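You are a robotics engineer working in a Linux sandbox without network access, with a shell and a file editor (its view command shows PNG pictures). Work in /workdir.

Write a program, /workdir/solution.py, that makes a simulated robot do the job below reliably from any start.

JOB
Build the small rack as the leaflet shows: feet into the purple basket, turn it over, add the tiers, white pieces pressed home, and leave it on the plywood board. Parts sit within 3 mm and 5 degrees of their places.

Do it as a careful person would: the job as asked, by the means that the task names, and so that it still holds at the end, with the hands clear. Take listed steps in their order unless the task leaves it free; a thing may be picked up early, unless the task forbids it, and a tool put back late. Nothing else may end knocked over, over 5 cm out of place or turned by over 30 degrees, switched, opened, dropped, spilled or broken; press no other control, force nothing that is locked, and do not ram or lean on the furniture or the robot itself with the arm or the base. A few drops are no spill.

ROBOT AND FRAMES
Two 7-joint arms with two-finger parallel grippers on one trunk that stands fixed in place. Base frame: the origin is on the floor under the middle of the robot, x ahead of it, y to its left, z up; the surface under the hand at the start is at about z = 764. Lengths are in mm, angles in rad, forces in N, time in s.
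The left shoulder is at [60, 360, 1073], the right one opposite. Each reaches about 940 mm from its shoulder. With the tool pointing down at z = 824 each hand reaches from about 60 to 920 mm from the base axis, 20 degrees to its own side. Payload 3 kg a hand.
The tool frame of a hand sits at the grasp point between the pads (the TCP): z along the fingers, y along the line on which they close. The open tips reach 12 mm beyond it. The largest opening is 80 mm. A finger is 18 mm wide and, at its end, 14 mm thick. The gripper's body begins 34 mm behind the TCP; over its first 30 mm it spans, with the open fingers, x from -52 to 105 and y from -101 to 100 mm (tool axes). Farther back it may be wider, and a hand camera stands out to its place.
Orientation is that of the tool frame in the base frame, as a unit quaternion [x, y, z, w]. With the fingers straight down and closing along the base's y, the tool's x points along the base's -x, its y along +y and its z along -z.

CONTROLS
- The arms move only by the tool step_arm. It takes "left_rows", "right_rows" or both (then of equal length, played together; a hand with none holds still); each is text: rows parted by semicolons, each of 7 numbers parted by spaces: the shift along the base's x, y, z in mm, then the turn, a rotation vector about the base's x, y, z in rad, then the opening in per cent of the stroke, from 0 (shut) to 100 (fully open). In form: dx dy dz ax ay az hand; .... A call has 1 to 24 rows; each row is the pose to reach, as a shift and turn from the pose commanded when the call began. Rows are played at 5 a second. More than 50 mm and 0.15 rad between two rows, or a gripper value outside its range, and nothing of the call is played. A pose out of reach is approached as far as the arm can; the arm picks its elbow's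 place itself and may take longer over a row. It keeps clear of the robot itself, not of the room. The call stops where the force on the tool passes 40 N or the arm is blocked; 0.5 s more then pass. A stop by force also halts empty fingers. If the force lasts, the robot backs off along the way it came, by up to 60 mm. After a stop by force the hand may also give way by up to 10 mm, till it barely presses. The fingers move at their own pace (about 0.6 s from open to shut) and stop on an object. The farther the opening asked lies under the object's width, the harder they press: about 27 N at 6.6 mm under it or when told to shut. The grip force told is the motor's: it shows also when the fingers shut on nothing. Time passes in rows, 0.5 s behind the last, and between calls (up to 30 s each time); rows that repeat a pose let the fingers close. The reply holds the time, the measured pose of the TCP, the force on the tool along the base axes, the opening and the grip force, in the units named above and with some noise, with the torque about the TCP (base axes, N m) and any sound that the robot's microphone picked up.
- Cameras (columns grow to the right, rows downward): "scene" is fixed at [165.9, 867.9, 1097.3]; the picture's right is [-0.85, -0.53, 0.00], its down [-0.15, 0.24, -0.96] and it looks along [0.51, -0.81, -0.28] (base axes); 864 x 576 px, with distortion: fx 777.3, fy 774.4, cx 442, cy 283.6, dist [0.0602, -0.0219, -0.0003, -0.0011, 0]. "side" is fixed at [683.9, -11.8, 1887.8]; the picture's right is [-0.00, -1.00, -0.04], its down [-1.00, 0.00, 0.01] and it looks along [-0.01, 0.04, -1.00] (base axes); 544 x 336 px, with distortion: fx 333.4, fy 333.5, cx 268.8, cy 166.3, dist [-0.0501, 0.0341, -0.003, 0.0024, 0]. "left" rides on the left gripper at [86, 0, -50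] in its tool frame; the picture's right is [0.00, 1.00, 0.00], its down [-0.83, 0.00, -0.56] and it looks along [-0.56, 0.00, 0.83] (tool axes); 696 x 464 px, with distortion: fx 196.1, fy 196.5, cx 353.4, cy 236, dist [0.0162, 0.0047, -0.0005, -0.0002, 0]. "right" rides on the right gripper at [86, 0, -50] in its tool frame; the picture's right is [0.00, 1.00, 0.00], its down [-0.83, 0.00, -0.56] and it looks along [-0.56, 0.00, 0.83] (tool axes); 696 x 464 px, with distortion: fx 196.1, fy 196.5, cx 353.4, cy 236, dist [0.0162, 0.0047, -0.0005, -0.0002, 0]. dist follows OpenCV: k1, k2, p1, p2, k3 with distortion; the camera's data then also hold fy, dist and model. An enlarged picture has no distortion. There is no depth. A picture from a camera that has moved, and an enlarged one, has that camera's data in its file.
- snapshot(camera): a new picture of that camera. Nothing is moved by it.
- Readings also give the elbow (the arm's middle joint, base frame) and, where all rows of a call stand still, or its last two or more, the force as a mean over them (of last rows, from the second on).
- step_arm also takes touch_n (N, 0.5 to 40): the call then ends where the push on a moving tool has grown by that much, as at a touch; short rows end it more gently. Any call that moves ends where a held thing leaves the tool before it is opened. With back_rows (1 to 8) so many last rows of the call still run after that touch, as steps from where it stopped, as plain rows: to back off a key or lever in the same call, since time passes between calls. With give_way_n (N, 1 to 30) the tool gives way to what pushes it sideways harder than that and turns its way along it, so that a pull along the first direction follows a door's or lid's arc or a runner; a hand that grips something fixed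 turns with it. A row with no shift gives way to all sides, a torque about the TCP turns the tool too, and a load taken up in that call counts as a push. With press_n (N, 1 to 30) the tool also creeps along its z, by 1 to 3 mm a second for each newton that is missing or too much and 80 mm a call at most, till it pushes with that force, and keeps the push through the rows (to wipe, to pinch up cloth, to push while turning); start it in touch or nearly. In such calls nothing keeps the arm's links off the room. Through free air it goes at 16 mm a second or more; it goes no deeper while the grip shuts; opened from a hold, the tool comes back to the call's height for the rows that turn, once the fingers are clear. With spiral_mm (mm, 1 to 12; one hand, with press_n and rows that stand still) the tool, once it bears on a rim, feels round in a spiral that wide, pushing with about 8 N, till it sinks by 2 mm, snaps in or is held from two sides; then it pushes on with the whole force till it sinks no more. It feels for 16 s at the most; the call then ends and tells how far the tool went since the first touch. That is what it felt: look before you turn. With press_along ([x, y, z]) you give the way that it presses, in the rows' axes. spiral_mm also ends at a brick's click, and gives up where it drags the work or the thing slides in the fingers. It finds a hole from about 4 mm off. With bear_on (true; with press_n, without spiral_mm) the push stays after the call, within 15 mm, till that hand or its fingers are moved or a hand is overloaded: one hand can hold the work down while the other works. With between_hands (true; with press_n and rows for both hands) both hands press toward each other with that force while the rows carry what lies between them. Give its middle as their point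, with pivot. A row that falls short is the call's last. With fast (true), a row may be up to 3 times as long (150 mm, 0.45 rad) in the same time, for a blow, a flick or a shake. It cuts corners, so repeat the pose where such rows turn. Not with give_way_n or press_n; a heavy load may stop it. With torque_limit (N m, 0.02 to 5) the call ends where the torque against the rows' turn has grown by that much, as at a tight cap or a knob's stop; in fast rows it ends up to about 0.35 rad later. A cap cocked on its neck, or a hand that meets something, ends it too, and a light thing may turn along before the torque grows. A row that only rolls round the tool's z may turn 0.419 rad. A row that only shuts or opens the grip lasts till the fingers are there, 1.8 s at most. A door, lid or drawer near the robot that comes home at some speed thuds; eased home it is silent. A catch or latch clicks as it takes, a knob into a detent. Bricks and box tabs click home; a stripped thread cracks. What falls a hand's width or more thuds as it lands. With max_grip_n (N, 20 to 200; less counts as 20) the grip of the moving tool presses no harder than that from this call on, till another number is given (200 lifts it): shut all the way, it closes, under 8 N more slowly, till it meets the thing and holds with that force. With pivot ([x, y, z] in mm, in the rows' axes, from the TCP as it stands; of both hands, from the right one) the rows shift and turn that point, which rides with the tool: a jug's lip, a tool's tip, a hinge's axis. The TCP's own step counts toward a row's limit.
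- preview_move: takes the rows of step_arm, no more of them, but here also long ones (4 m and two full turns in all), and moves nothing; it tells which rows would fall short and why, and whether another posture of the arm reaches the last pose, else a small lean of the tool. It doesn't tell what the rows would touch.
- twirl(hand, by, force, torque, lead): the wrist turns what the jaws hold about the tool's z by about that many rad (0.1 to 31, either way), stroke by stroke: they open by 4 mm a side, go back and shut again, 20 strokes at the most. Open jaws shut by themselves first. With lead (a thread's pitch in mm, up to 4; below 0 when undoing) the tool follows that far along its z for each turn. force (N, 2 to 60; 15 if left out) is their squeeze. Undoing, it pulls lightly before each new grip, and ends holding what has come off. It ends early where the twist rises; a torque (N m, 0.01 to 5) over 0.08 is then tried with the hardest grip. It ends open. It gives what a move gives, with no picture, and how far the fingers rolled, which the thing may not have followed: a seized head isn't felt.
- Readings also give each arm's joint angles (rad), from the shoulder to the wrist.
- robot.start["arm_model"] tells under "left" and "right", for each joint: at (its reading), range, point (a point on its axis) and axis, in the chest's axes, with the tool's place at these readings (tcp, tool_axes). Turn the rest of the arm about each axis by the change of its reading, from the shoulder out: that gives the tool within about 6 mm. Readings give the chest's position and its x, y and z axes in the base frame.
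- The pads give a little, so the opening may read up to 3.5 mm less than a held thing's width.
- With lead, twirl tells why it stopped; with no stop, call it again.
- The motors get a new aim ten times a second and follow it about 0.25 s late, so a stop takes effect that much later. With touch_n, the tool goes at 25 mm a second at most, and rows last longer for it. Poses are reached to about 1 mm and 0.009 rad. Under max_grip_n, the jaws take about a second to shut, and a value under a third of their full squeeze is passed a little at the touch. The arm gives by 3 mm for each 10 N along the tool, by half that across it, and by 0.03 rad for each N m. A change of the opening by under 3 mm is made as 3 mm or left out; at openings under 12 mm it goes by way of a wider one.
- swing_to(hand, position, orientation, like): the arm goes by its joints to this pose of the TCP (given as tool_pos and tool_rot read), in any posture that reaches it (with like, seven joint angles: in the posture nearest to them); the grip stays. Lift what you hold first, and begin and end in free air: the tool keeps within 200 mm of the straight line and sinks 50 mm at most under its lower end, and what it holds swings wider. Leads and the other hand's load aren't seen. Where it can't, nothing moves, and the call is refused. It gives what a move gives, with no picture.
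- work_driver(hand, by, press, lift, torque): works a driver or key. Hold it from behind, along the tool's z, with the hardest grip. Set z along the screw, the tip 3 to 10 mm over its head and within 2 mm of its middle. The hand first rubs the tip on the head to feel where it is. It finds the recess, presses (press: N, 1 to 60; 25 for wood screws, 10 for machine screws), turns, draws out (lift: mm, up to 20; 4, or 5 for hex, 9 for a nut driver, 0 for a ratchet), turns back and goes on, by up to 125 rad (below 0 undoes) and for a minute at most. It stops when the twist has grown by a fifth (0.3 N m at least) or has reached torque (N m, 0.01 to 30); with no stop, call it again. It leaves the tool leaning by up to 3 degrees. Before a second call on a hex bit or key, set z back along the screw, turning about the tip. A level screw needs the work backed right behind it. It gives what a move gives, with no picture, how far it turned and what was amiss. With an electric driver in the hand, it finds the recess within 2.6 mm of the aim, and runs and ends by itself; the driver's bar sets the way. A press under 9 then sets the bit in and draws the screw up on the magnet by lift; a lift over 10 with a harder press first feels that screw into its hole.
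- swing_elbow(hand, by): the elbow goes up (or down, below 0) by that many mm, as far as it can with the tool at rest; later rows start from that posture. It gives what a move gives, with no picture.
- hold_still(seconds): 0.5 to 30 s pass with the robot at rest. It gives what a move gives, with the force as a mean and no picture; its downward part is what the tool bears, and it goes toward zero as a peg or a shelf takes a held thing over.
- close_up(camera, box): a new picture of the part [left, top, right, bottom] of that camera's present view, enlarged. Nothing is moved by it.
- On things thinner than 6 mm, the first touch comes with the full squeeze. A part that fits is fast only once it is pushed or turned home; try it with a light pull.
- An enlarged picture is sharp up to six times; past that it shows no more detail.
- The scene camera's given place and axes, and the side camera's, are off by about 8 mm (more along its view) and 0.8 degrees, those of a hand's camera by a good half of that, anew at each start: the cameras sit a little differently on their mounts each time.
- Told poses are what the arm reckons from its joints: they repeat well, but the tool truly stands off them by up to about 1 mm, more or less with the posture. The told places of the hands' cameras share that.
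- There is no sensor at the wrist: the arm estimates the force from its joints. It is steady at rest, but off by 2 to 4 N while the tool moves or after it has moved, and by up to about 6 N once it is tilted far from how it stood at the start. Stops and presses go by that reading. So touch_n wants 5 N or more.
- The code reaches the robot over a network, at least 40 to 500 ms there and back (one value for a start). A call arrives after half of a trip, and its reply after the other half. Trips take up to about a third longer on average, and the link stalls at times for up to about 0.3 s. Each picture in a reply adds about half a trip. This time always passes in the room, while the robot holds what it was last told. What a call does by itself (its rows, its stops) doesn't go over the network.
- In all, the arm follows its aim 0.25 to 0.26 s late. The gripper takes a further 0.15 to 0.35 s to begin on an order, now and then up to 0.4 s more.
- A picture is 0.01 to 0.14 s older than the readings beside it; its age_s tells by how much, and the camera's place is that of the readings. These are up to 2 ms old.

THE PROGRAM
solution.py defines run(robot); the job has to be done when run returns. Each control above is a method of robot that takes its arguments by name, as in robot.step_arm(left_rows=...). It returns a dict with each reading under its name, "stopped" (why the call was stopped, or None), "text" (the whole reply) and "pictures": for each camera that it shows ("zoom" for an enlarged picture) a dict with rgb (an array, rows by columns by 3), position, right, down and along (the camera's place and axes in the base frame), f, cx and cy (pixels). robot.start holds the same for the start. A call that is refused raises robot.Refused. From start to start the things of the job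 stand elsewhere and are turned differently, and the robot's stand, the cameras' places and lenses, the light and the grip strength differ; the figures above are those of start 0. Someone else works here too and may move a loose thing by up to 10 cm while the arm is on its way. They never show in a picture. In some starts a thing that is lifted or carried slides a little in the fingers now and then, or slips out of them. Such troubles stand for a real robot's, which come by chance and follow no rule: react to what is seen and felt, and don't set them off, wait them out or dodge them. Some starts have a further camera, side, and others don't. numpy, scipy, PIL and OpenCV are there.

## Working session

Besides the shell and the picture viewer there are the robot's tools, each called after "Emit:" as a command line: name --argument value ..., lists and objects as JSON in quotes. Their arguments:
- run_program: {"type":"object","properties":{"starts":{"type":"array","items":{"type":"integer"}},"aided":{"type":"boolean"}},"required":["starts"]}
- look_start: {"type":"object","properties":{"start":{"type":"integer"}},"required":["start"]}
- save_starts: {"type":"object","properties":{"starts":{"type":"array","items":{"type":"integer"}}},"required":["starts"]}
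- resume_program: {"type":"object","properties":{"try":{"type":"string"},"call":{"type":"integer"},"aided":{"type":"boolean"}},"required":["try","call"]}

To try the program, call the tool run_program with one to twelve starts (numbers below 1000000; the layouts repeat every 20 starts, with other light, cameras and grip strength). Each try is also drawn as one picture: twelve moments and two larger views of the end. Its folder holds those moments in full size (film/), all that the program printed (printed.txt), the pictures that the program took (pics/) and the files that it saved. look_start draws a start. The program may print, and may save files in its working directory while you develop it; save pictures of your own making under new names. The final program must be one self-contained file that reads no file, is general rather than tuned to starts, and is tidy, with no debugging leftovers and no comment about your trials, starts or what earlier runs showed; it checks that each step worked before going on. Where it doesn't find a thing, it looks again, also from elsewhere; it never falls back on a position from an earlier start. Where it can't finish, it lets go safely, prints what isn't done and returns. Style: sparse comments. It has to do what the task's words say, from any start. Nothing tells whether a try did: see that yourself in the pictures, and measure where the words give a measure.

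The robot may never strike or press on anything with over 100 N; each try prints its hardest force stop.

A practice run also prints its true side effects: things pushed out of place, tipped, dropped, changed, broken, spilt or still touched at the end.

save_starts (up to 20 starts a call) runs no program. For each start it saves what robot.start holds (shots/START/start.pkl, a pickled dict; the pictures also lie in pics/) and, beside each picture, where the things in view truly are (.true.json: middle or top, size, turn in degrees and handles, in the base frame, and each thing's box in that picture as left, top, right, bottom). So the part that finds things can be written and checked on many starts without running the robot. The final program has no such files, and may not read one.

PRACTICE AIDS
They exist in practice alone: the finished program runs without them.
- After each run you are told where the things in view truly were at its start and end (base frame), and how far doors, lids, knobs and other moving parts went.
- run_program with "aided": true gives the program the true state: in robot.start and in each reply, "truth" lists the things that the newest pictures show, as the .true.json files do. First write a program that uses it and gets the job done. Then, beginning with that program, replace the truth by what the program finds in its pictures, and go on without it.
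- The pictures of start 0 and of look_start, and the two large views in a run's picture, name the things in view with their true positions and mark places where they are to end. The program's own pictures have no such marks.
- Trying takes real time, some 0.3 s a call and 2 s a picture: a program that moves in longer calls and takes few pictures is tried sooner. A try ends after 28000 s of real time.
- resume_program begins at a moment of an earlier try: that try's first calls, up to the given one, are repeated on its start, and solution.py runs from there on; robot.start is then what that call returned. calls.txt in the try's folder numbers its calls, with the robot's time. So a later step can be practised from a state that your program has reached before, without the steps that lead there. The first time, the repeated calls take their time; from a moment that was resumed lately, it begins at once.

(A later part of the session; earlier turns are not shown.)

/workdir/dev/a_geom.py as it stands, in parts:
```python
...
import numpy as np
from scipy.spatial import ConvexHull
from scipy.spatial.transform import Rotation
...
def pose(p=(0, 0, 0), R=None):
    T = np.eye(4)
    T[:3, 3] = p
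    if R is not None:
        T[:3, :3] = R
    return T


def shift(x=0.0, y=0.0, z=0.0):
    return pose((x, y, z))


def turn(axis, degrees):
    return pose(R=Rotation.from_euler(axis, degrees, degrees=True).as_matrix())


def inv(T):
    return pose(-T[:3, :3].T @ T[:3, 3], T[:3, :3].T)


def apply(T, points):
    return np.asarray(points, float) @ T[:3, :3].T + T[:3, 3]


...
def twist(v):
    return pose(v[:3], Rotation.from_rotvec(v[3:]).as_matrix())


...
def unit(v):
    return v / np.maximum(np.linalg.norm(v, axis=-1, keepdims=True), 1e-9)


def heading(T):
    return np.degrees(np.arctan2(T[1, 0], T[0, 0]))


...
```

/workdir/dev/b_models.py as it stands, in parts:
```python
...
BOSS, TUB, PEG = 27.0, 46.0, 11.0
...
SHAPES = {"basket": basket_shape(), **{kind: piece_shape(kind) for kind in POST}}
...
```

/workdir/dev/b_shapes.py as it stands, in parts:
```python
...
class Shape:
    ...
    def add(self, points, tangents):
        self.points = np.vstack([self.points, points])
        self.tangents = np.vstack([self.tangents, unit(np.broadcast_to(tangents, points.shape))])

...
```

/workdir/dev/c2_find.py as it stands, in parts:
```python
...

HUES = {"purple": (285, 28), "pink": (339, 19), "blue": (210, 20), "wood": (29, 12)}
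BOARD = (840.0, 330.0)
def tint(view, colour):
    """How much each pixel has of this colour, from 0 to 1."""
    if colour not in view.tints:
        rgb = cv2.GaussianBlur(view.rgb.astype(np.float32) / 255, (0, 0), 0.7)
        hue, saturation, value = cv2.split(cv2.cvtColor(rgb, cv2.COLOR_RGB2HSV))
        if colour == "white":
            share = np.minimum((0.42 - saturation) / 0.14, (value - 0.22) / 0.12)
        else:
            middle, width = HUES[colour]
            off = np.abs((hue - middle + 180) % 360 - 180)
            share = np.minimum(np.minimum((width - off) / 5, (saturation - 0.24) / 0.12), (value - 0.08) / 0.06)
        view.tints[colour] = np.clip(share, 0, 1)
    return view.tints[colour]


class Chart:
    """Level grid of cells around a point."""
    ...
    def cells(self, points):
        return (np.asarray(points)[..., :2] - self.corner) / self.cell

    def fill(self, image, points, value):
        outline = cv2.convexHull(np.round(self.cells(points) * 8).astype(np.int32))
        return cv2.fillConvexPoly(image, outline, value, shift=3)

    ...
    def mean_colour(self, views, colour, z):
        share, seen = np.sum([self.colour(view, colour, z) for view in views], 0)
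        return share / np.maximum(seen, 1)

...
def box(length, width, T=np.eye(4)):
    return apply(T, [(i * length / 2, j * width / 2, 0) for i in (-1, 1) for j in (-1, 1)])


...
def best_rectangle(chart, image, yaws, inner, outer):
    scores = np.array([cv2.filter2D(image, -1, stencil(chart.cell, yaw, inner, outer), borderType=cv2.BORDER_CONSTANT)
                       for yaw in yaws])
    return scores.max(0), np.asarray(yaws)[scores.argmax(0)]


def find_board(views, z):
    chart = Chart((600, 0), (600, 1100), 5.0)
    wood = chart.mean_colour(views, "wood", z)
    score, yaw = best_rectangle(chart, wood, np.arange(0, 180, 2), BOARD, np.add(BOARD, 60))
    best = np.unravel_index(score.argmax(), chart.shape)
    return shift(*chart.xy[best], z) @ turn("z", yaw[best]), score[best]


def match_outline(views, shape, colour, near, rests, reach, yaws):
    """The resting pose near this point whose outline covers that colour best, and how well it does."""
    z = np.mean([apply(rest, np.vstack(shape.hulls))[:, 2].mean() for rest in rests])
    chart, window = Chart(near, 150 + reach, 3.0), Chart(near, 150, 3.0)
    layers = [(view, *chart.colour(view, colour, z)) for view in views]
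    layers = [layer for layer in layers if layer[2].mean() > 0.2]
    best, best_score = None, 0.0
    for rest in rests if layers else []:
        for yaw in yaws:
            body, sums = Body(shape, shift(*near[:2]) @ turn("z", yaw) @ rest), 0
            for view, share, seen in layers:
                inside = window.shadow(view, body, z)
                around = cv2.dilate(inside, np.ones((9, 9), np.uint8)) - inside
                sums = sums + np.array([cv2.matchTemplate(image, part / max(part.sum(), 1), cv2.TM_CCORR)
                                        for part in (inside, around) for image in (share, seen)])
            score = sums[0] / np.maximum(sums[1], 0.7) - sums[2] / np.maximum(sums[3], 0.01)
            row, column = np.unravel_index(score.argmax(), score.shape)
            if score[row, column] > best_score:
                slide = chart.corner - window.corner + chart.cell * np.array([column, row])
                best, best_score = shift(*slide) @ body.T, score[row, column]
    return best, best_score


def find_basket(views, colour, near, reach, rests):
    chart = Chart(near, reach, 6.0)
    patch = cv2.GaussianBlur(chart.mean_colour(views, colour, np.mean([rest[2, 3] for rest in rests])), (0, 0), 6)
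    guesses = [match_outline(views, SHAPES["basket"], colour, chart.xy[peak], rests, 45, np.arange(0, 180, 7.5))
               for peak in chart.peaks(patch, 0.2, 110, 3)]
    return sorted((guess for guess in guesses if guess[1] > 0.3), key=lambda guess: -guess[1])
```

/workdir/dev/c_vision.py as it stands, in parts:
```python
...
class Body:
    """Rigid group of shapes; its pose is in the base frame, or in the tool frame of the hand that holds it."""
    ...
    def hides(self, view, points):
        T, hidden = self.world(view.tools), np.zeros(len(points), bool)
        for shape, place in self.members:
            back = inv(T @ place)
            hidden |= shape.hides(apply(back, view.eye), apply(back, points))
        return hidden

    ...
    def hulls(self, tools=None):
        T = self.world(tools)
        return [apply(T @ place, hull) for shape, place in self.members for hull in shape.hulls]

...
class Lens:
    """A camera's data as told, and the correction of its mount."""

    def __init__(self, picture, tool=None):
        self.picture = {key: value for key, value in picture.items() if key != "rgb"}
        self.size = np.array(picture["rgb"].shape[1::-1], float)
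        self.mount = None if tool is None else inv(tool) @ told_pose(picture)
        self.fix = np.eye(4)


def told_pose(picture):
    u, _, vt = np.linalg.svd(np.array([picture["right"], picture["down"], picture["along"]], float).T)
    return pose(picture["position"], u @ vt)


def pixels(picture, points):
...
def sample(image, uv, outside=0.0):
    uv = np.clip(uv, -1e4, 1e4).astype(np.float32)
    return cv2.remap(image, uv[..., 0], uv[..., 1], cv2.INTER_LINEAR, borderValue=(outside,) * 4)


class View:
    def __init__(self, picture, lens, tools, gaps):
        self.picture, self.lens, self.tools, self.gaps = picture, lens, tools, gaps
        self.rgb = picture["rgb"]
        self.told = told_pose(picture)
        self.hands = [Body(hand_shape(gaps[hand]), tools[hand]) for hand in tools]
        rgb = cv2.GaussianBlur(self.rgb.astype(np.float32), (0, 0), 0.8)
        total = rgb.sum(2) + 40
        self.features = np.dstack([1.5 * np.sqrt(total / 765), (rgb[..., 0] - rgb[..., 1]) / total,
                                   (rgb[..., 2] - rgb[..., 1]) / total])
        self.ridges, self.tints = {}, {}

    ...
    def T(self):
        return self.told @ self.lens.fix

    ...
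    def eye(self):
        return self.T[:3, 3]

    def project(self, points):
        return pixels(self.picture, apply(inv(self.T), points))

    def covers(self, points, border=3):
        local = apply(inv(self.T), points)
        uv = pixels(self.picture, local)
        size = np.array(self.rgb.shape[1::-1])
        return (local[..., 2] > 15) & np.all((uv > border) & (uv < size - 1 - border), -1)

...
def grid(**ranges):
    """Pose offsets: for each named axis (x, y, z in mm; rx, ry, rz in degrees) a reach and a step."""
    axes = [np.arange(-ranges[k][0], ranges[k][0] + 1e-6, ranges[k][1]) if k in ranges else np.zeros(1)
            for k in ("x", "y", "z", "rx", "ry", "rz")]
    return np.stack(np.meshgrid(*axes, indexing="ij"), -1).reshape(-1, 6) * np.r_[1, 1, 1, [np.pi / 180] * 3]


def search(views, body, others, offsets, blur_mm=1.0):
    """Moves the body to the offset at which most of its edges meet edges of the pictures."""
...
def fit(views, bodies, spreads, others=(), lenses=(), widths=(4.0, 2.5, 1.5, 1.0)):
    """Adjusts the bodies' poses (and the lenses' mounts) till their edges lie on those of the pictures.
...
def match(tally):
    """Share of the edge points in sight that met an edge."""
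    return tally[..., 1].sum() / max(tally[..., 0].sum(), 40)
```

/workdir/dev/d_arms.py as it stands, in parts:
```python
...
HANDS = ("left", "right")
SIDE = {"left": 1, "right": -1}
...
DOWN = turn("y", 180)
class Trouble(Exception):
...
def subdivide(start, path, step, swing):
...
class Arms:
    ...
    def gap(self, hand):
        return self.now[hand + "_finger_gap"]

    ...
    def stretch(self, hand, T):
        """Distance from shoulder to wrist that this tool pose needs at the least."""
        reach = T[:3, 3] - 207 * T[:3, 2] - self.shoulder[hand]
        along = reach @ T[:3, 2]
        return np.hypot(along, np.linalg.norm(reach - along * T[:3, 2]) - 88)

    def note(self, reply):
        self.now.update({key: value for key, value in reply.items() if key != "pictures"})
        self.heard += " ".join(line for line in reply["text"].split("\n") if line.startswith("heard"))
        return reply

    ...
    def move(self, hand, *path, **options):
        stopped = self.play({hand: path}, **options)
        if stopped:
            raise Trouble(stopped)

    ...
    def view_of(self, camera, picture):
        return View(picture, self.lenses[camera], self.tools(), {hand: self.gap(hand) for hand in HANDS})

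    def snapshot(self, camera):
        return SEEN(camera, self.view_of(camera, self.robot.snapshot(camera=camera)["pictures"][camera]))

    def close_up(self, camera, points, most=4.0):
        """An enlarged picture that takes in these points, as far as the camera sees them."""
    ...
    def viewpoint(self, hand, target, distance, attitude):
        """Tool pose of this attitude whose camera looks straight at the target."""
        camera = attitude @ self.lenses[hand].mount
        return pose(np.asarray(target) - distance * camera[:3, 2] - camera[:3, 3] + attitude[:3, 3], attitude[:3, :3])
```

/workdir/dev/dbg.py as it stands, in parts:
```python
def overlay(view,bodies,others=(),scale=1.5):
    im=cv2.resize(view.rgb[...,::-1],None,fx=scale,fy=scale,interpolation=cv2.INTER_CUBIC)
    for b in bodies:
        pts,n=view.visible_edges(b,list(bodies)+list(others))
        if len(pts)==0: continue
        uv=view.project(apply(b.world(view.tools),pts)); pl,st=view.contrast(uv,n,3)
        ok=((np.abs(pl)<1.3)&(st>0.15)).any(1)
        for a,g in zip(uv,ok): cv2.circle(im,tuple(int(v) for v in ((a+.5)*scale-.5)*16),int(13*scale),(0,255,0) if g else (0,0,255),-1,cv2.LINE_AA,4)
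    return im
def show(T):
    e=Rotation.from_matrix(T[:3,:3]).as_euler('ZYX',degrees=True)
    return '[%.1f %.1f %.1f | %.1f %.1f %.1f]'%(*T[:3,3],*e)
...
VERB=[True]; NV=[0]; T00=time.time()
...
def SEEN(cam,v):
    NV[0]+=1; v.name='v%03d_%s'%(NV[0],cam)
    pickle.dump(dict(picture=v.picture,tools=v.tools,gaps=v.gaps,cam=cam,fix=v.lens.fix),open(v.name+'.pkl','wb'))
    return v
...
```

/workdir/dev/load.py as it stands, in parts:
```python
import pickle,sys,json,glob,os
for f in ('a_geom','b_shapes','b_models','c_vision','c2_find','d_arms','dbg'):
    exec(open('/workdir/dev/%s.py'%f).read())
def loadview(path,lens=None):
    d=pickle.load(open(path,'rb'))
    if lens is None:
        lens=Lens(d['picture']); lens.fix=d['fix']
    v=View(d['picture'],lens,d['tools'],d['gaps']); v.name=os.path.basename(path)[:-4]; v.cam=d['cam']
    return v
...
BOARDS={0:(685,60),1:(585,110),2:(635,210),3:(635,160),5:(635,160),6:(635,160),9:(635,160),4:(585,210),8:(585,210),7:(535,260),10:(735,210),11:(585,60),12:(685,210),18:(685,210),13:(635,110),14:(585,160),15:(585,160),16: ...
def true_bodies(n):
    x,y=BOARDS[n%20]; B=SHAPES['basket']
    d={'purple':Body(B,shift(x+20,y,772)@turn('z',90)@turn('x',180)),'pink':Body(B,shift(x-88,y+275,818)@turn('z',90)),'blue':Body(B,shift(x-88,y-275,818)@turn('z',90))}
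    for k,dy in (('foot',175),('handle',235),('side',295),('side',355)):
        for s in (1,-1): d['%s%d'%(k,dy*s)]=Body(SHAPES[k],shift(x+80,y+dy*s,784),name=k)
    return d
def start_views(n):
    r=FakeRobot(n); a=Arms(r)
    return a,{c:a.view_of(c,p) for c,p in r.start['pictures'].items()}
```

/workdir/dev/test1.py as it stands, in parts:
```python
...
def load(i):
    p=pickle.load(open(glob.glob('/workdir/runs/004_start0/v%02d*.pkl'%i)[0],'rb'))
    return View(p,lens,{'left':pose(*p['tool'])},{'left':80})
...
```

View /workdir/tmp/m.png

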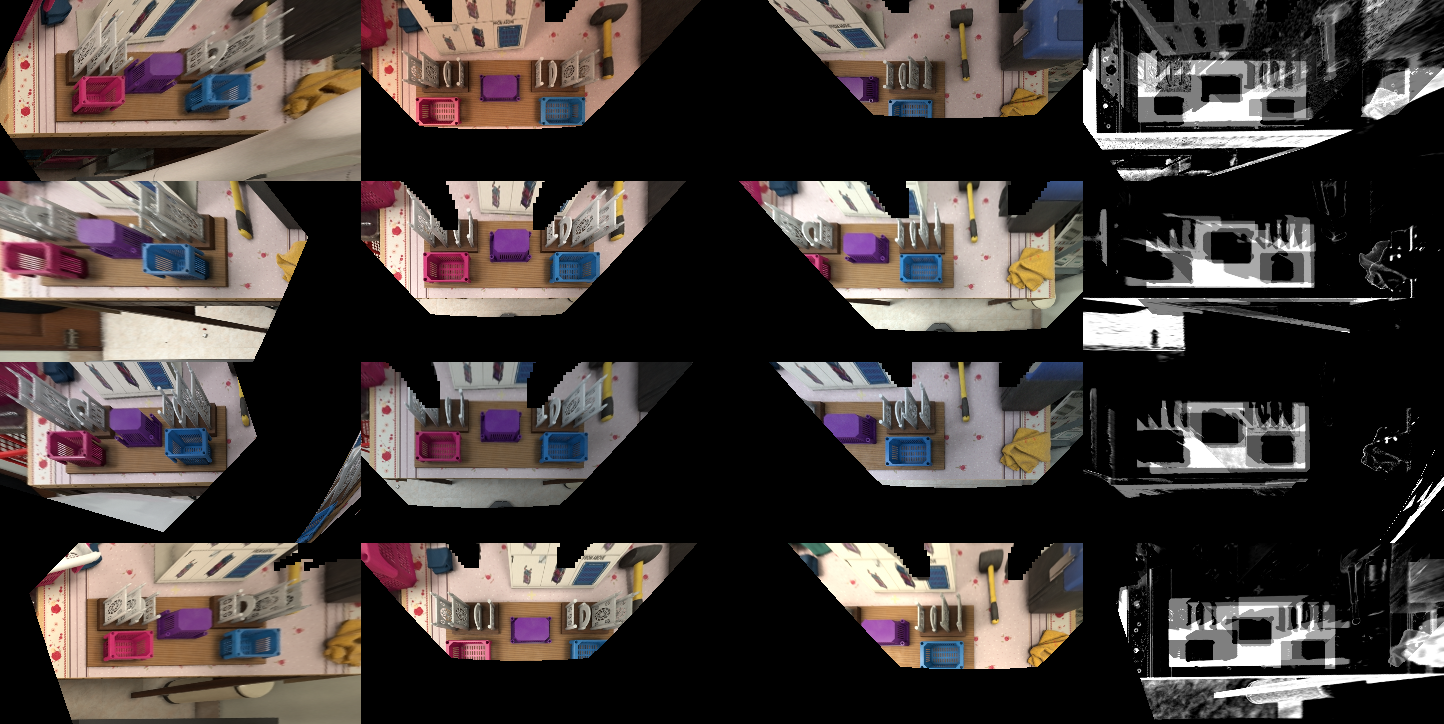

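```bash
cd /workdir; cat > tmp/t.py <<'E'
exec(open('/workdir/dev/load.py').read())
def gains(rgb):
    p=rgb.reshape(-1,3).astype(np.float32); lo=p.min(1)
    a,b=np.percentile(lo,[65,95]); w=p[(lo>=a)&(lo<=b)&(p.max(1)<252)]
    m=np.median(w/w.sum(1,keepdims=True),0)*3
    return np.array([1.05,.99,.96])/m, np.median(w.mean(1))
from collections import defaultdict
S=defaultdict(list)
def sil(v,b):
    m=np.zeros(v.rgb.shape[:2],np.uint8)
    for h in b.hulls(): cv2.fillConvexPoly(m,cv2.convexHull(v.project(h).astype(np.int32)),1)
    return m
for n in range(20):
    a,vs=start_views(n); tb=true_bodies(n); x,y=BOARDS[n]
    for c in ('left','right'):
        v=vs[c]; g,br=gains(v.rgb)
        for tag,gg in (('raw',np.ones(3)),('wb',g*170/br)):
            hsv=cv2.cvtColor((v.rgb*gg).astype(np.float32)/255,cv2.COLOR_RGB2HSV)
            for k,pts in (('board',[(x+dx,y+dy,772) for dx in range(-150,-80,10) for dy in range(-120,120,10)]),('cloth',[(x+dx,y+dy,764) for dx in range(-150,100,10) for dy in range(-560,-500,10)])):
                pts=np.array(pts,float); ok=v.covers(pts)
                if ok.sum()>30:
                    p=sample(hsv,v.project(pts[ok])[None])[0]; S[k+tag].append(np.r_[np.median((p[:,0]+100)%360-100),np.median(p[:,1:],0)])
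            for k in ('purple','pink','blue'):
                if not v.covers(tb[k].T[None,:3,3])[0] or any(h.hides(v,tb[k].T[None,:3,3])[0] for h in v.hands): continue
                p=hsv[cv2.erode(sil(v,tb[k]),np.ones((7,7),np.uint8))>0]
                if len(p)>50: S[k+tag].append(np.r_[np.median((p[:,0]-100)%360+100),np.median(p[:,1:],0)])
            m=sum(sil(v,b) for k,b in tb.items() if b.name=='side'); p=hsv[cv2.erode((m>0).astype(np.uint8),np.ones((7,7),np.uint8))>0]
            if len(p)>50: S['white'+tag].append(np.r_[np.percentile(p[:,1],[30,60]),np.median(p[:,2])])
for k in sorted(S):
    s=np.array(S[k]); print(k,len(s),np.percentile(s,[0,10,50,90,100],axis=0).round(2).T.tolist())
E
python tmp/t.py
```

```text
blueraw 37 [[206.76, 207.64, 209.12, 212.28, 212.96], [0.57, 0.62, 0.69, 0.74, 0.75], [0.25, 0.3, 0.36, 0.45, 0.49]]
bluewb 37 [[208.64, 209.14, 210.63, 211.68, 213.09], [0.63, 0.66, 0.7, 0.73, 0.74], [0.31, 0.33, 0.38, 0.44, 0.54]]
boardraw 37 [[24.29, 26.97, 29.46, 31.88, 33.2], [0.32, 0.38, 0.48, 0.52, 0.6], [0.4, 0.47, 0.52, 0.66, 0.84]]
boardwb 37 [[26.72, 27.24, 28.68, 31.01, 33.0], [0.39, 0.4, 0.45, 0.47, 0.47], [0.47, 0.48, 0.56, 0.64, 0.69]]
clothraw 37 [[-78.33, -38.04, 16.26, 24.06, 26.67], [0.03, 0.05, 0.13, 0.19, 0.33], [0.45, 0.55, 0.62, 0.76, 0.97]]
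clothwb 37 [[-14.56, -7.67, 11.99, 17.26, 25.52], [0.08, 0.08, 0.09, 0.1, 0.11], [0.5, 0.54, 0.7, 0.73, 0.79]]
pinkraw 20 [[331.61, 333.79, 339.06, 347.52, 353.0], [0.46, 0.54, 0.67, 0.71, 0.73], [0.36, 0.37, 0.44, 0.56, 0.6]]
pinkwb 20 [[335.79, 336.55, 337.77, 339.51, 340.22], [0.45, 0.52, 0.67, 0.71, 0.72], [0.38, 0.4, 0.44, 0.55, 0.65]]
purpleraw 40 [[270.0, 272.04, 282.72, 290.07, 307.16], [0.49, 0.53, 0.6, 0.65, 0.67], [0.25, 0.35, 0.46, 0.61, 0.7]]
purplewb 40 [[276.42, 277.28, 278.48, 279.87, 280.25], [0.52, 0.55, 0.62, 0.65, 0.66], [0.31, 0.41, 0.49, 0.59, 0.66]]
whiteraw 40 [[0.02, 0.03, 0.07, 0.14, 0.28], [0.03, 0.04, 0.09, 0.16, 0.31], [0.29, 0.35, 0.44, 0.55, 0.62]]
whitewb 40 [[0.01, 0.02, 0.03, 0.04, 0.07], [0.02, 0.03, 0.04, 0.06, 0.08], [0.35, 0.4, 0.46, 0.5, 0.53]]
```

```bash
cd /workdir; python - <<'E'
p='/workdir/dev/c_vision.py'; s=open(p).read()
s=s.replace('''    """A camera's data as told, and the correction of its mount."""
''','''    """A camera's data as told, with corrections for its mount and its colour cast."""
''').replace('''        self.fix = np.eye(4)

''','''        self.fix = np.eye(4)
        colours = picture["rgb"].reshape(-1, 3) + 1.0
        low, high = np.percentile(colours.min(1), [65, 95])
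        pale = colours[(colours.min(1) >= low) & (colours.min(1) <= high)]
        cast = np.median(pale / pale.mean(1, keepdims=True), 0)
        self.gains = (np.array([179, 168, 163]) / cast / np.median(pale.mean(1))).astype(np.float32)

''').replace('''        self.rgb = picture["rgb"]
''','''        self.rgb = picture["rgb"] * lens.gains
''').replace("cv2.GaussianBlur(self.rgb.astype(np.float32), (0, 0), 0.8)","cv2.GaussianBlur(self.rgb, (0, 0), 0.8)")
open(p,'w').write(s)
p='/workdir/dev/c2_find.py'; s=open(p).read()
s=s.replace('{"purple": (285, 28), "pink": (339, 19), "blue": (210, 20), "wood": (29, 12)}','{"purple": (280, 24), "pink": (338, 17), "blue": (211, 18), "wood": (29, 13)}')
s=s.replace("view.rgb.astype(np.float32) / 255","view.rgb / 255").replace("(0.42 - saturation) / 0.14, (value - 0.22) / 0.12","(0.3 - saturation) / 0.14, (value - 0.2) / 0.12").replace("(saturation - 0.24) / 0.12","(saturation - 0.22) / 0.12")
a=s.index('def find_board'); b=s.index('def match_outline')
s=s[:a]+'''def find_board(views, near, z):
    """The pose of the board that lies under this point, and how clearly it stands out."""
    chart = Chart(near, 900, 5.0)
    wood = sum(chart.mean_colour(views, colour, z) for colour in HUES)
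    score, yaw = best_rectangle(chart, wood, np.arange(0, 180, 2), BOARD, np.add(BOARD, 60))
    offset, angle = chart.xy - near[:2], np.radians(yaw)
    across = offset[..., 1] * np.cos(angle) - offset[..., 0] * np.sin(angle)
    score[(np.abs(across) > BOARD[1] / 2) | (np.linalg.norm(offset, axis=2) > BOARD[0] / 2)] = 0
    best = np.unravel_index(score.argmax(), chart.shape)
    return shift(*chart.xy[best], z) @ turn("z", yaw[best]), score[best]


'''+s[b:]
open(p,'w').write(s)
p='/workdir/dev/dbg.py'; s=open(p).read()
s=s.replace("cv2.resize(view.rgb[...,::-1]","cv2.resize(view.picture['rgb'][...,::-1]").replace("fix=v.lens.fix)","fix=v.lens.fix,gains=v.lens.gains)"); open(p,'w').write(s)
p='/workdir/dev/load.py'; s=open(p).read()
s=s.replace("lens.fix=d['fix']","lens.fix=d['fix']; lens.gains=d.get('gains',lens.gains)"); open(p,'w').write(s)
E
cat > tmp/t.py <<'E'
exec(open('/workdir/dev/load.py').read())
R=[shift(z=818),shift(z=772)@turn('x',180)]
for n in range(20):
    a,vs=start_views(n); tb=true_bodies(n); x,y=BOARDS[n]
    V=[v for c,v in vs.items() if c!='side']; H=[vs['left'],vs['right']]
    g=find_basket(V,'purple',(600,0),(400,800),R); P=g[0][0]
    t=time.time(); B,s=find_board(H,P[:3,3],772); out='%2d board %5.0f %4.0f yaw %3.0f s%.2f t%.1f'%(n,B[0,3]-x,B[1,3]-y,heading(B),s,time.time()-t)
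    for k in ('purple','pink','blue'):
        if k!='purple': g=find_basket(H,k,B[:3,3],(300,550),R)
        T=g[0][0]; out+=' | %s %3.0f %3.0f z%.0f y%3.0f %s'%(k,*(T[:2,3]-tb[k].T[:2,3]),T[2,3],heading(T),np.round([q[1] for q in g],2))
    print(out)
E
python tmp/t.py
```

```text
 0 board    -6  -10 yaw  90 s0.76 t1.1 | purple  -6   0 z772 y 90 [0.81 0.43 0.42] | pink  -2  -6 z818 y 90 [0.85 0.45 0.36] | blue  -5  -2 z818 y 90 [0.9  0.46]
 1 board     1   -2 yaw  90 s0.70 t1.0 | purple   1  -2 z772 y 90 [0.69 0.37 0.34] | pink   5   2 z818 y 90 [0.67 0.4  0.37] | blue  -4  -6 z818 y 90 [0.81 0.41]
 2 board    -3   -1 yaw  90 s0.72 t0.9 | purple   2  -6 z772 y 90 [0.74 0.39 0.34] | pink  -2   0 z818 y 90 [0.8  0.41 0.35] | blue   1  -2 z818 y 90 [0.8  0.45 0.35]
 3 board     4   -6 yaw  90 s0.74 t0.9 | purple  -1  -1 z772 y 90 [0.86 0.48 0.45] | pink   5   1 z818 y 90 [0.9  0.47 0.35] | blue   2  -1 z818 y 90 [0.87 0.43 0.42]
 4 board     1    0 yaw  90 s0.71 t0.9 | purple   1   0 z772 y 90 [0.77 0.45 0.42] | pink  -1   7 z818 y 90 [0.84 0.43 0.35] | blue  -1  -4 z818 y 90 [0.85 0.45]
 5 board    -6    0 yaw  90 s0.77 t0.9 | purple -16 -10 z818 y 90 [0.76 0.44 0.42] | pink  -5  -2 z818 y 90 [0.87 0.4  0.38] | blue  -5  -1 z818 y 90 [0.83 0.41 0.37]
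 6 board    -1    1 yaw  90 s0.72 t0.9 | purple  -1  -4 z772 y 90 [0.75 0.4  0.39] | pink   3  -7 z818 y 90 [0.84 0.39 0.37] | blue   3  -3 z818 y 90 [0.85 0.38]
 7 board     2   -2 yaw  90 s0.72 t0.9 | purple  -3  -2 z772 y 90 [0.84 0.47 0.44] | pink   3  -1 z818 y 90 [0.83 0.43 0.38] | blue   6   0 z818 y 90 [0.86 0.53 0.43]
 8 board     1   -5 yaw  90 s0.77 t0.9 | purple   1   0 z772 y 90 [0.68 0.43 0.41] | pink  -1  -1 z818 y 90 [0.8  0.56 0.39] | blue  -1  -6 z818 y 90 [0.78 0.45]
 9 board    -1    8 yaw  90 s0.74 t0.9 | purple  -1   8 z772 y 90 [0.7  0.4  0.38] | pink   0  -6 z818 y 90 [0.89 0.43 0.37] | blue   0   7 z818 y 90 [0.76 0.37 0.36]
10 board     1   -9 yaw  90 s0.77 t0.9 | purple   1   6 z772 y 90 [0.69 0.4  0.34] | pink   2  -2 z818 y 90 [0.92 0.47 0.37] | blue   5   5 z818 y 90 [0.89 0.43 0.42]
11 board    14   -3 yaw  88 s0.68 t0.9 | purple   4  -3 z772 y 90 [0.65 0.4  0.38] | pink   6  -5 z818 y 90 [0.76 0.47 0.46] | blue   0  -1 z818 y 90 [0.71 0.4  0.35]
12 board     3    0 yaw  90 s0.74 t0.9 | purple   3   0 z772 y 90 [0.7  0.46 0.41] | pink   7   4 z818 y 90 [0.82 0.46 0.45] | blue  -2   2 z818 y 90 [0.7  0.56 0.39]
13 board    -1    5 yaw  90 s0.76 t0.9 | purple  -1  -5 z772 y 90 [0.81 0.39 0.36] | pink   3   3 z818 y 90 [0.87 0.45 0.36] | blue   0   1 z818 y 90 [0.88 0.34]
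14 board   -10  -19 yaw  90 s0.74 t0.9 | purple  -5  -4 z772 y 90 [0.81 0.45 0.42] | pink  -6 -15 z818 y 90 [0.87 0.4  0.36] | blue  -3  -2 z818 y 90 [0.85 0.46 0.35]
15 board    -7    0 yaw  90 s0.73 t0.9 | purple  -2 -10 z772 y 90 [0.86 0.48 0.47] | pink  -3  -8 z818 y 90 [0.89 0.43 0.41] | blue  -6 -10 z818 y 90 [0.75 0.39 0.34]
16 board    -4   -5 yaw  90 s0.76 t1.0 | purple   1 -20 z772 y 90 [0.77 0.44 0.42] | pink   3  -1 z818 y 90 [0.91 0.46 0.38] | blue   3   0 z818 y 90 [0.81 0.48 0.43]
17 board     0   -7 yaw  90 s0.72 t0.9 | purple   0  -7 z772 y 90 [0.79 0.47 0.44] | pink   4  -6 z818 y 90 [0.81 0.37 0.36] | blue   1   4 z818 y 90 [0.78 0.42]
18 board     2   -1 yaw  90 s0.74 t0.9 | purple  -3  -6 z818 y 90 [0.76 0.44 0.43] | pink   3   3 z818 y 90 [0.74 0.43 0.42] | blue   6   1 z818 y 90 [0.77 0.4 ]
19 board     0    7 yaw  90 s0.73 t0.9 | purple   0   2 z772 y 90 [0.71 0.47 0.39] | pink   1   5 z818 y 90 [0.85 0.44 0.3 ] | blue   1   0 z818 y 90 [0.87 0.45 0.34]
```

```bash
cd /workdir; cat > dev/e_room.py <<'E'


# ---------------------------------------------------------------- keeping clear

REACH = 692.0


def lattice(*spans, pitch=20.0):
    axes = [np.linspace(low, high, int(np.ceil((high - low) / pitch)) + 1) for low, high in spans]
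    return np.stack(np.meshgrid(*axes), -1).reshape(-1, 3)


GRIPPER = np.vstack([lattice((-32, 32), (-102, 102), (-110, -34)), lattice((-56, -32), (-20, 20), (-85, -46)),
                     lattice((74, 113), (-20, 20), (-84, -49)), lattice((32, 74), (-6, 6), (-98, -70)),
                     lattice((-50, 50), (-50, 50), (-270, -110), pitch=25)])


def finger_points(opening):
    tips = lattice((-9, 9), (opening / 2, opening / 2 + 14), (-10, 12), pitch=10)
    roots = lattice((-11, 11), (opening / 2, opening / 2 + 27), (-34, -22), pitch=14)
    return np.vstack([tips, roots, tips * [1, -1, 1], roots * [1, -1, 1]])


def bulk(body):
    """Points that fill the body's box, in the frame that its pose is given in."""
    corners = np.vstack([apply(place, hull) for shape, place in body.members for hull in shape.hulls])
    return apply(body.T, lattice(*zip(corners.min(0), corners.max(0))))


def roof(s, need):
    """The lowest concave curve over these values."""
    hull = [0]
    for k in range(1, len(s)):
        while len(hull) > 1 and ((need[hull[-1]] - need[hull[-2]]) * (s[k] - s[hull[-2]])
                                 <= (need[k] - need[hull[-2]]) * (s[hull[-1]] - s[hull[-2]])):
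            hull.pop()
        hull.append(k)
    return np.interp(s, s[hull], need[hull]), hull


class Relief:
    """Heights of what stands on the table."""

    chart = Chart((600, 0), (600, 1100), 4.0)

    def __init__(self, ground, bodies, margin):
        heights = np.zeros(self.chart.shape, np.float32)
        for hull in sorted((h for body in bodies for h in body.hulls()), key=lambda h: h[:, 2].max()):
            self.chart.fill(heights, hull, float(hull[:, 2].max()))
        size = 2 * int(np.ceil(margin / self.chart.cell)) + 1
        self.heights = cv2.dilate(np.maximum(heights, np.float32(ground)),
                                  cv2.getStructuringElement(cv2.MORPH_ELLIPSE, (size, size)))

    def clearance(self, points):
        column, row = np.clip(np.round(self.chart.cells(points)), 0, np.array(self.chart.shape[::-1]) - 1).astype(int).T
        return (points[:, 2] - self.heights[row, column]).min()

    @classmethod
    def surroundings(cls, board):
        """Ground that rises behind and beside the board, where other things may stand."""
        outside = np.ones(cls.chart.shape, np.uint8)
        cls.chart.fill(outside, np.vstack([box(*BOARD, board), box(*BOARD, shift(x=-800) @ board)]), 0)
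        return board[2, 3] + np.minimum(1.3 * cls.chart.cell * cv2.distanceTransform(outside, cv2.DIST_L2, 3), 280)


def route(start, goal, points, relief, headroom=22.0):
    """Waypoints that go up, over whatever lies between, and straight down to the goal."""
    poses = [start] + subdivide(start, [goal], 12.0, 4.0)
    need = np.array([max(0.0, headroom - relief.clearance(apply(T, points))) for T in poses])
    lift, corners = roof(np.arange(len(poses), dtype=float), need)
    path = [shift(z=lift[k]) @ poses[k] for k in corners]
    return path[(lift[0] == 0):] + [goal] * bool(lift[-1] > 0)
E
cat > dev/f_bench.py <<'E'


# ---------------------------------------------------------------- knowing where things are

TABLE = 764.0
BOARD_THICKNESS, STAND_HEIGHT = 8.0, 12.0
COLOURS = ("purple", "pink", "blue")


def attitude(yaw=0.0, tilt=0.0, roll=0.0):
    """The tool pointing down, tilted forward, rolled sideways and turned about the vertical."""
    return turn("z", yaw) @ turn("x", roll) @ turn("y", -tilt) @ DOWN


def align_lens(lens, views, sightings):
    """Sets the lens's mount so that the poses found in single views agree; returns the common pose."""
    marks = lattice((-90, 90), (-60, 60), (-40, 0), pitch=180)
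    seen = [apply(inv(view.T) @ T, marks) for view, T in zip(views, sightings)]

    def misses(v):
        world = apply(sightings[0] @ twist(v[:6]), marks)
        errors = [apply(view.told @ twist(v[6:]), points) - world for view, points in zip(views, seen)]
        return np.r_[np.ravel(errors), v[6:] / np.r_[4, 4, 4, 0.008, 0.008, 0.008]]

    v = least_squares(misses, np.zeros(12), loss="soft_l1", x_scale=np.tile([1, 1, 1, 0.005, 0.005, 0.005], 2)).x
    lens.fix = twist(v[6:])
    return sightings[0] @ twist(v[:6])


class Bench:
    def __init__(self, robot):
        self.arms = Arms(robot)
        self.board = None
        self.ground = TABLE + 200
        self.things = []

    @property
    def level(self):
        return TABLE + BOARD_THICKNESS if self.board is None else self.board[2, 3]

    def rests(self):
        return [shift(z=self.level + TUB), shift(z=self.level) @ turn("x", 180)]

    def relief(self, margin, skip=()):
        return Relief(self.ground, [b for b in self.things if b.hand is None and b not in skip], margin)

    def outline(self, hand):
        loads = [bulk(b) for b in self.things if b.hand == hand]
        return np.vstack([GRIPPER, finger_points(max(self.arms.gap(hand), self.arms.opening[hand]))] + loads)

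    def travel(self, hand, goal):
        self.arms.move(hand, *route(self.arms.aim[hand], goal, self.outline(hand), self.relief(20)))

    def peer(self, hand, target, distance, facing, aside=0.0):
        """Takes the hand's camera as near to this view of the target as reach and room allow."""
        T = self.arms.viewpoint(hand, target, distance, facing) @ shift(y=aside)
        relief, points = self.relief(20), self.outline(hand)
        for _ in range(40):
            T = shift(z=max(0.0, 23 - relief.clearance(apply(T, points)))) @ T
            if self.arms.stretch(hand, T) < REACH - 20:
                break
            T = shift(*15 * unit(self.arms.shoulder[hand][:2] - T[:2, 3])) @ T
        self.travel(hand, T)

    def nearest_hand(self, point):
        return min(HANDS, key=lambda hand: np.linalg.norm(self.arms.shoulder[hand][:2] - point[:2]))

    def overview(self):
        """Finds the board, and the baskets roughly; the hands look from elsewhere while that fails."""
        arms = self.arms
        views = {name: SEEN(name, arms.view_of(name, picture)) for name, picture in arms.robot.start["pictures"].items()}
        for x, y in ((600, 200), (500, 400), (700, 150), (450, 170), (None, None)):
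            own = [views[hand] for hand in HANDS]
            for purple, _ in find_basket(list(views.values()), "purple", (600, 0), (400, 800), self.rests())[:1]:
                board, clearness = find_board(own, purple[:3, 3], self.level)
                guesses = {colour: find_basket(own, colour, board[:3, 3], (330, 580), self.rests())
                           for colour in COLOURS}
                LOG("overview", show(board), clearness, {c: [round(float(q[1]), 2) for q in g] for c, g in guesses.items()})
                if clearness > 0.5 and all(found and found[0][1] > 0.58 for found in guesses.values()):
                    self.board = board
                    self.things = [Body(SHAPES["basket"], found[0][0], name=colour) for colour, found in guesses.items()]
                    self.ground = np.maximum(Relief.surroundings(board), self.level + 100)
                    return
            if x is None:
                raise Trouble("the board with its three baskets was not found")
            for hand in HANDS:
                self.peer(hand, (x, SIDE[hand] * y, TABLE), 400, attitude(tilt=25))
            views = {name: arms.snapshot(name) for name in views}

    def sight_basket(self, view, basket, reach):
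        """The basket's pose from this view alone, upright or not, with the share of its edges that match."""
        best = basket.T, 0.0
        for rest in self.rests():
            T, _ = match_outline([view], SHAPES["basket"], basket.name, basket.T[:3, 3], [rest], reach,
                                 heading(basket.T) + np.arange(-8, 9, 4))
            if T is not None:
                trial = Body(SHAPES["basket"], T)
                search([view], trial, [], grid(x=(4.5, 1.5), y=(4.5, 1.5), z=(9, 3), rz=(3, 1.5)), 1.2)
                share = match(fit([view], [trial], [(5, 5, 6, 1, 1, 2)], widths=(6, 4, 2.5, 1.5, 1)))
                best = max(best, (trial.T, share), key=lambda sighting: sighting[1])
        return best

    def calibrate(self, hand):
        """Measures how the hand's camera sits on its mount, by looking at a basket from several sides."""
        arms, lens = self.arms, self.arms.lenses[hand]
        basket = min(self.things, key=lambda b: np.linalg.norm(b.T[:2, 3] - arms.shoulder[hand][:2]))
        views, sightings = [], []
        for yaw, tilt, roll, distance, aside in ((0, 30, 0, 320, 0), (0, 25, 0, 190, 0), (0, 55, 0, 220, -90),
                                                 (55, 20, 0, 220, 0), (10, -5, 20, 220, 0), (-10, 0, -20, 220, 0),
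                                                 (-55, 20, 0, 220, 0), (0, 30, 0, 230, 110)):
            self.peer(hand, basket.corners().mean(0), distance, attitude(yaw, tilt, roll), aside)
            view = arms.close_up(hand, apply(basket.T, lattice((-115, 115), (-80, 80), (-50, 5), pitch=120)))
            T, share = self.sight_basket(view, basket, 24)
            LOG("calibrate", hand, show(T), round(share, 2))
            views.append(view)
            sightings.append(T)
        return views
E
cat > dev/g_main.py <<'E'
def run(robot):
    VERB[0]=False
    b=Bench(robot); a=b.arms
    b.overview()
    for h in HANDS:
        b.calibrate(h)
        print('q',a.now[h+'_joint angles'])
        for dy in (380,240,100):
            p=b.board[:3,3]+[0,SIDE[h]*dy,0]
            b.peer(h,p,330,attitude(tilt=35))
            a.close_up(h,box(330,440,pose(p)))
        b.travel(h,shift(380,b.board[1,3]*0.5+SIDE[h]*450,1170)@DOWN)
        print('q',a.now[h+'_joint angles'],a.now[h+'_elbow'],a.now['t'])
        r=a.note(robot.swing_elbow(hand=h,by=200)); print('q',a.now[h+'_joint angles'],a.now[h+'_elbow'],a.now['t'],r['text'][-150:])
    print('real',time.time()-T00)
E
sed -i 's/^from scipy.spatial import ConvexHull/from scipy.optimize import least_squares\nfrom scipy.spatial import ConvexHull/' dev/a_geom.py
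cat >> dev/dbg.py <<'E'
def LOG(*a): print(*[round(float(x),2) if isinstance(x,(float,np.floating)) else x for x in a])
E
sed -i "s/'d_arms','dbg'/'d_arms','e_room','f_bench','dbg'/" dev/load.py
cat > mk.sh <<'E'
cd /workdir/dev; cat a_geom.py b_shapes.py b_models.py c_vision.py c2_find.py d_arms.py e_room.py f_bench.py ${EXTRA} dbg.py ${1:-g_main.py} > ../solution.py; python -m py_compile ../solution.py
E
sh mk.sh; python - <<'E'
import pickle
s=pickle.load(open('/workdir/shots/0/start.pkl','rb')); print(s['arm_model']['left']['range'], s['arm_model']['left']['point'][0])
E
```

```text
[[-2.86234, 2.86234], [-1.72788, 1.72788], [-2.86234, 2.86234], [0.10472, 3.03687], [-2.86234, 2.86234], [-0.57596, 3.12414], [-3.64774, 2.07694]] [60.0, 360.0, 0.0]
```

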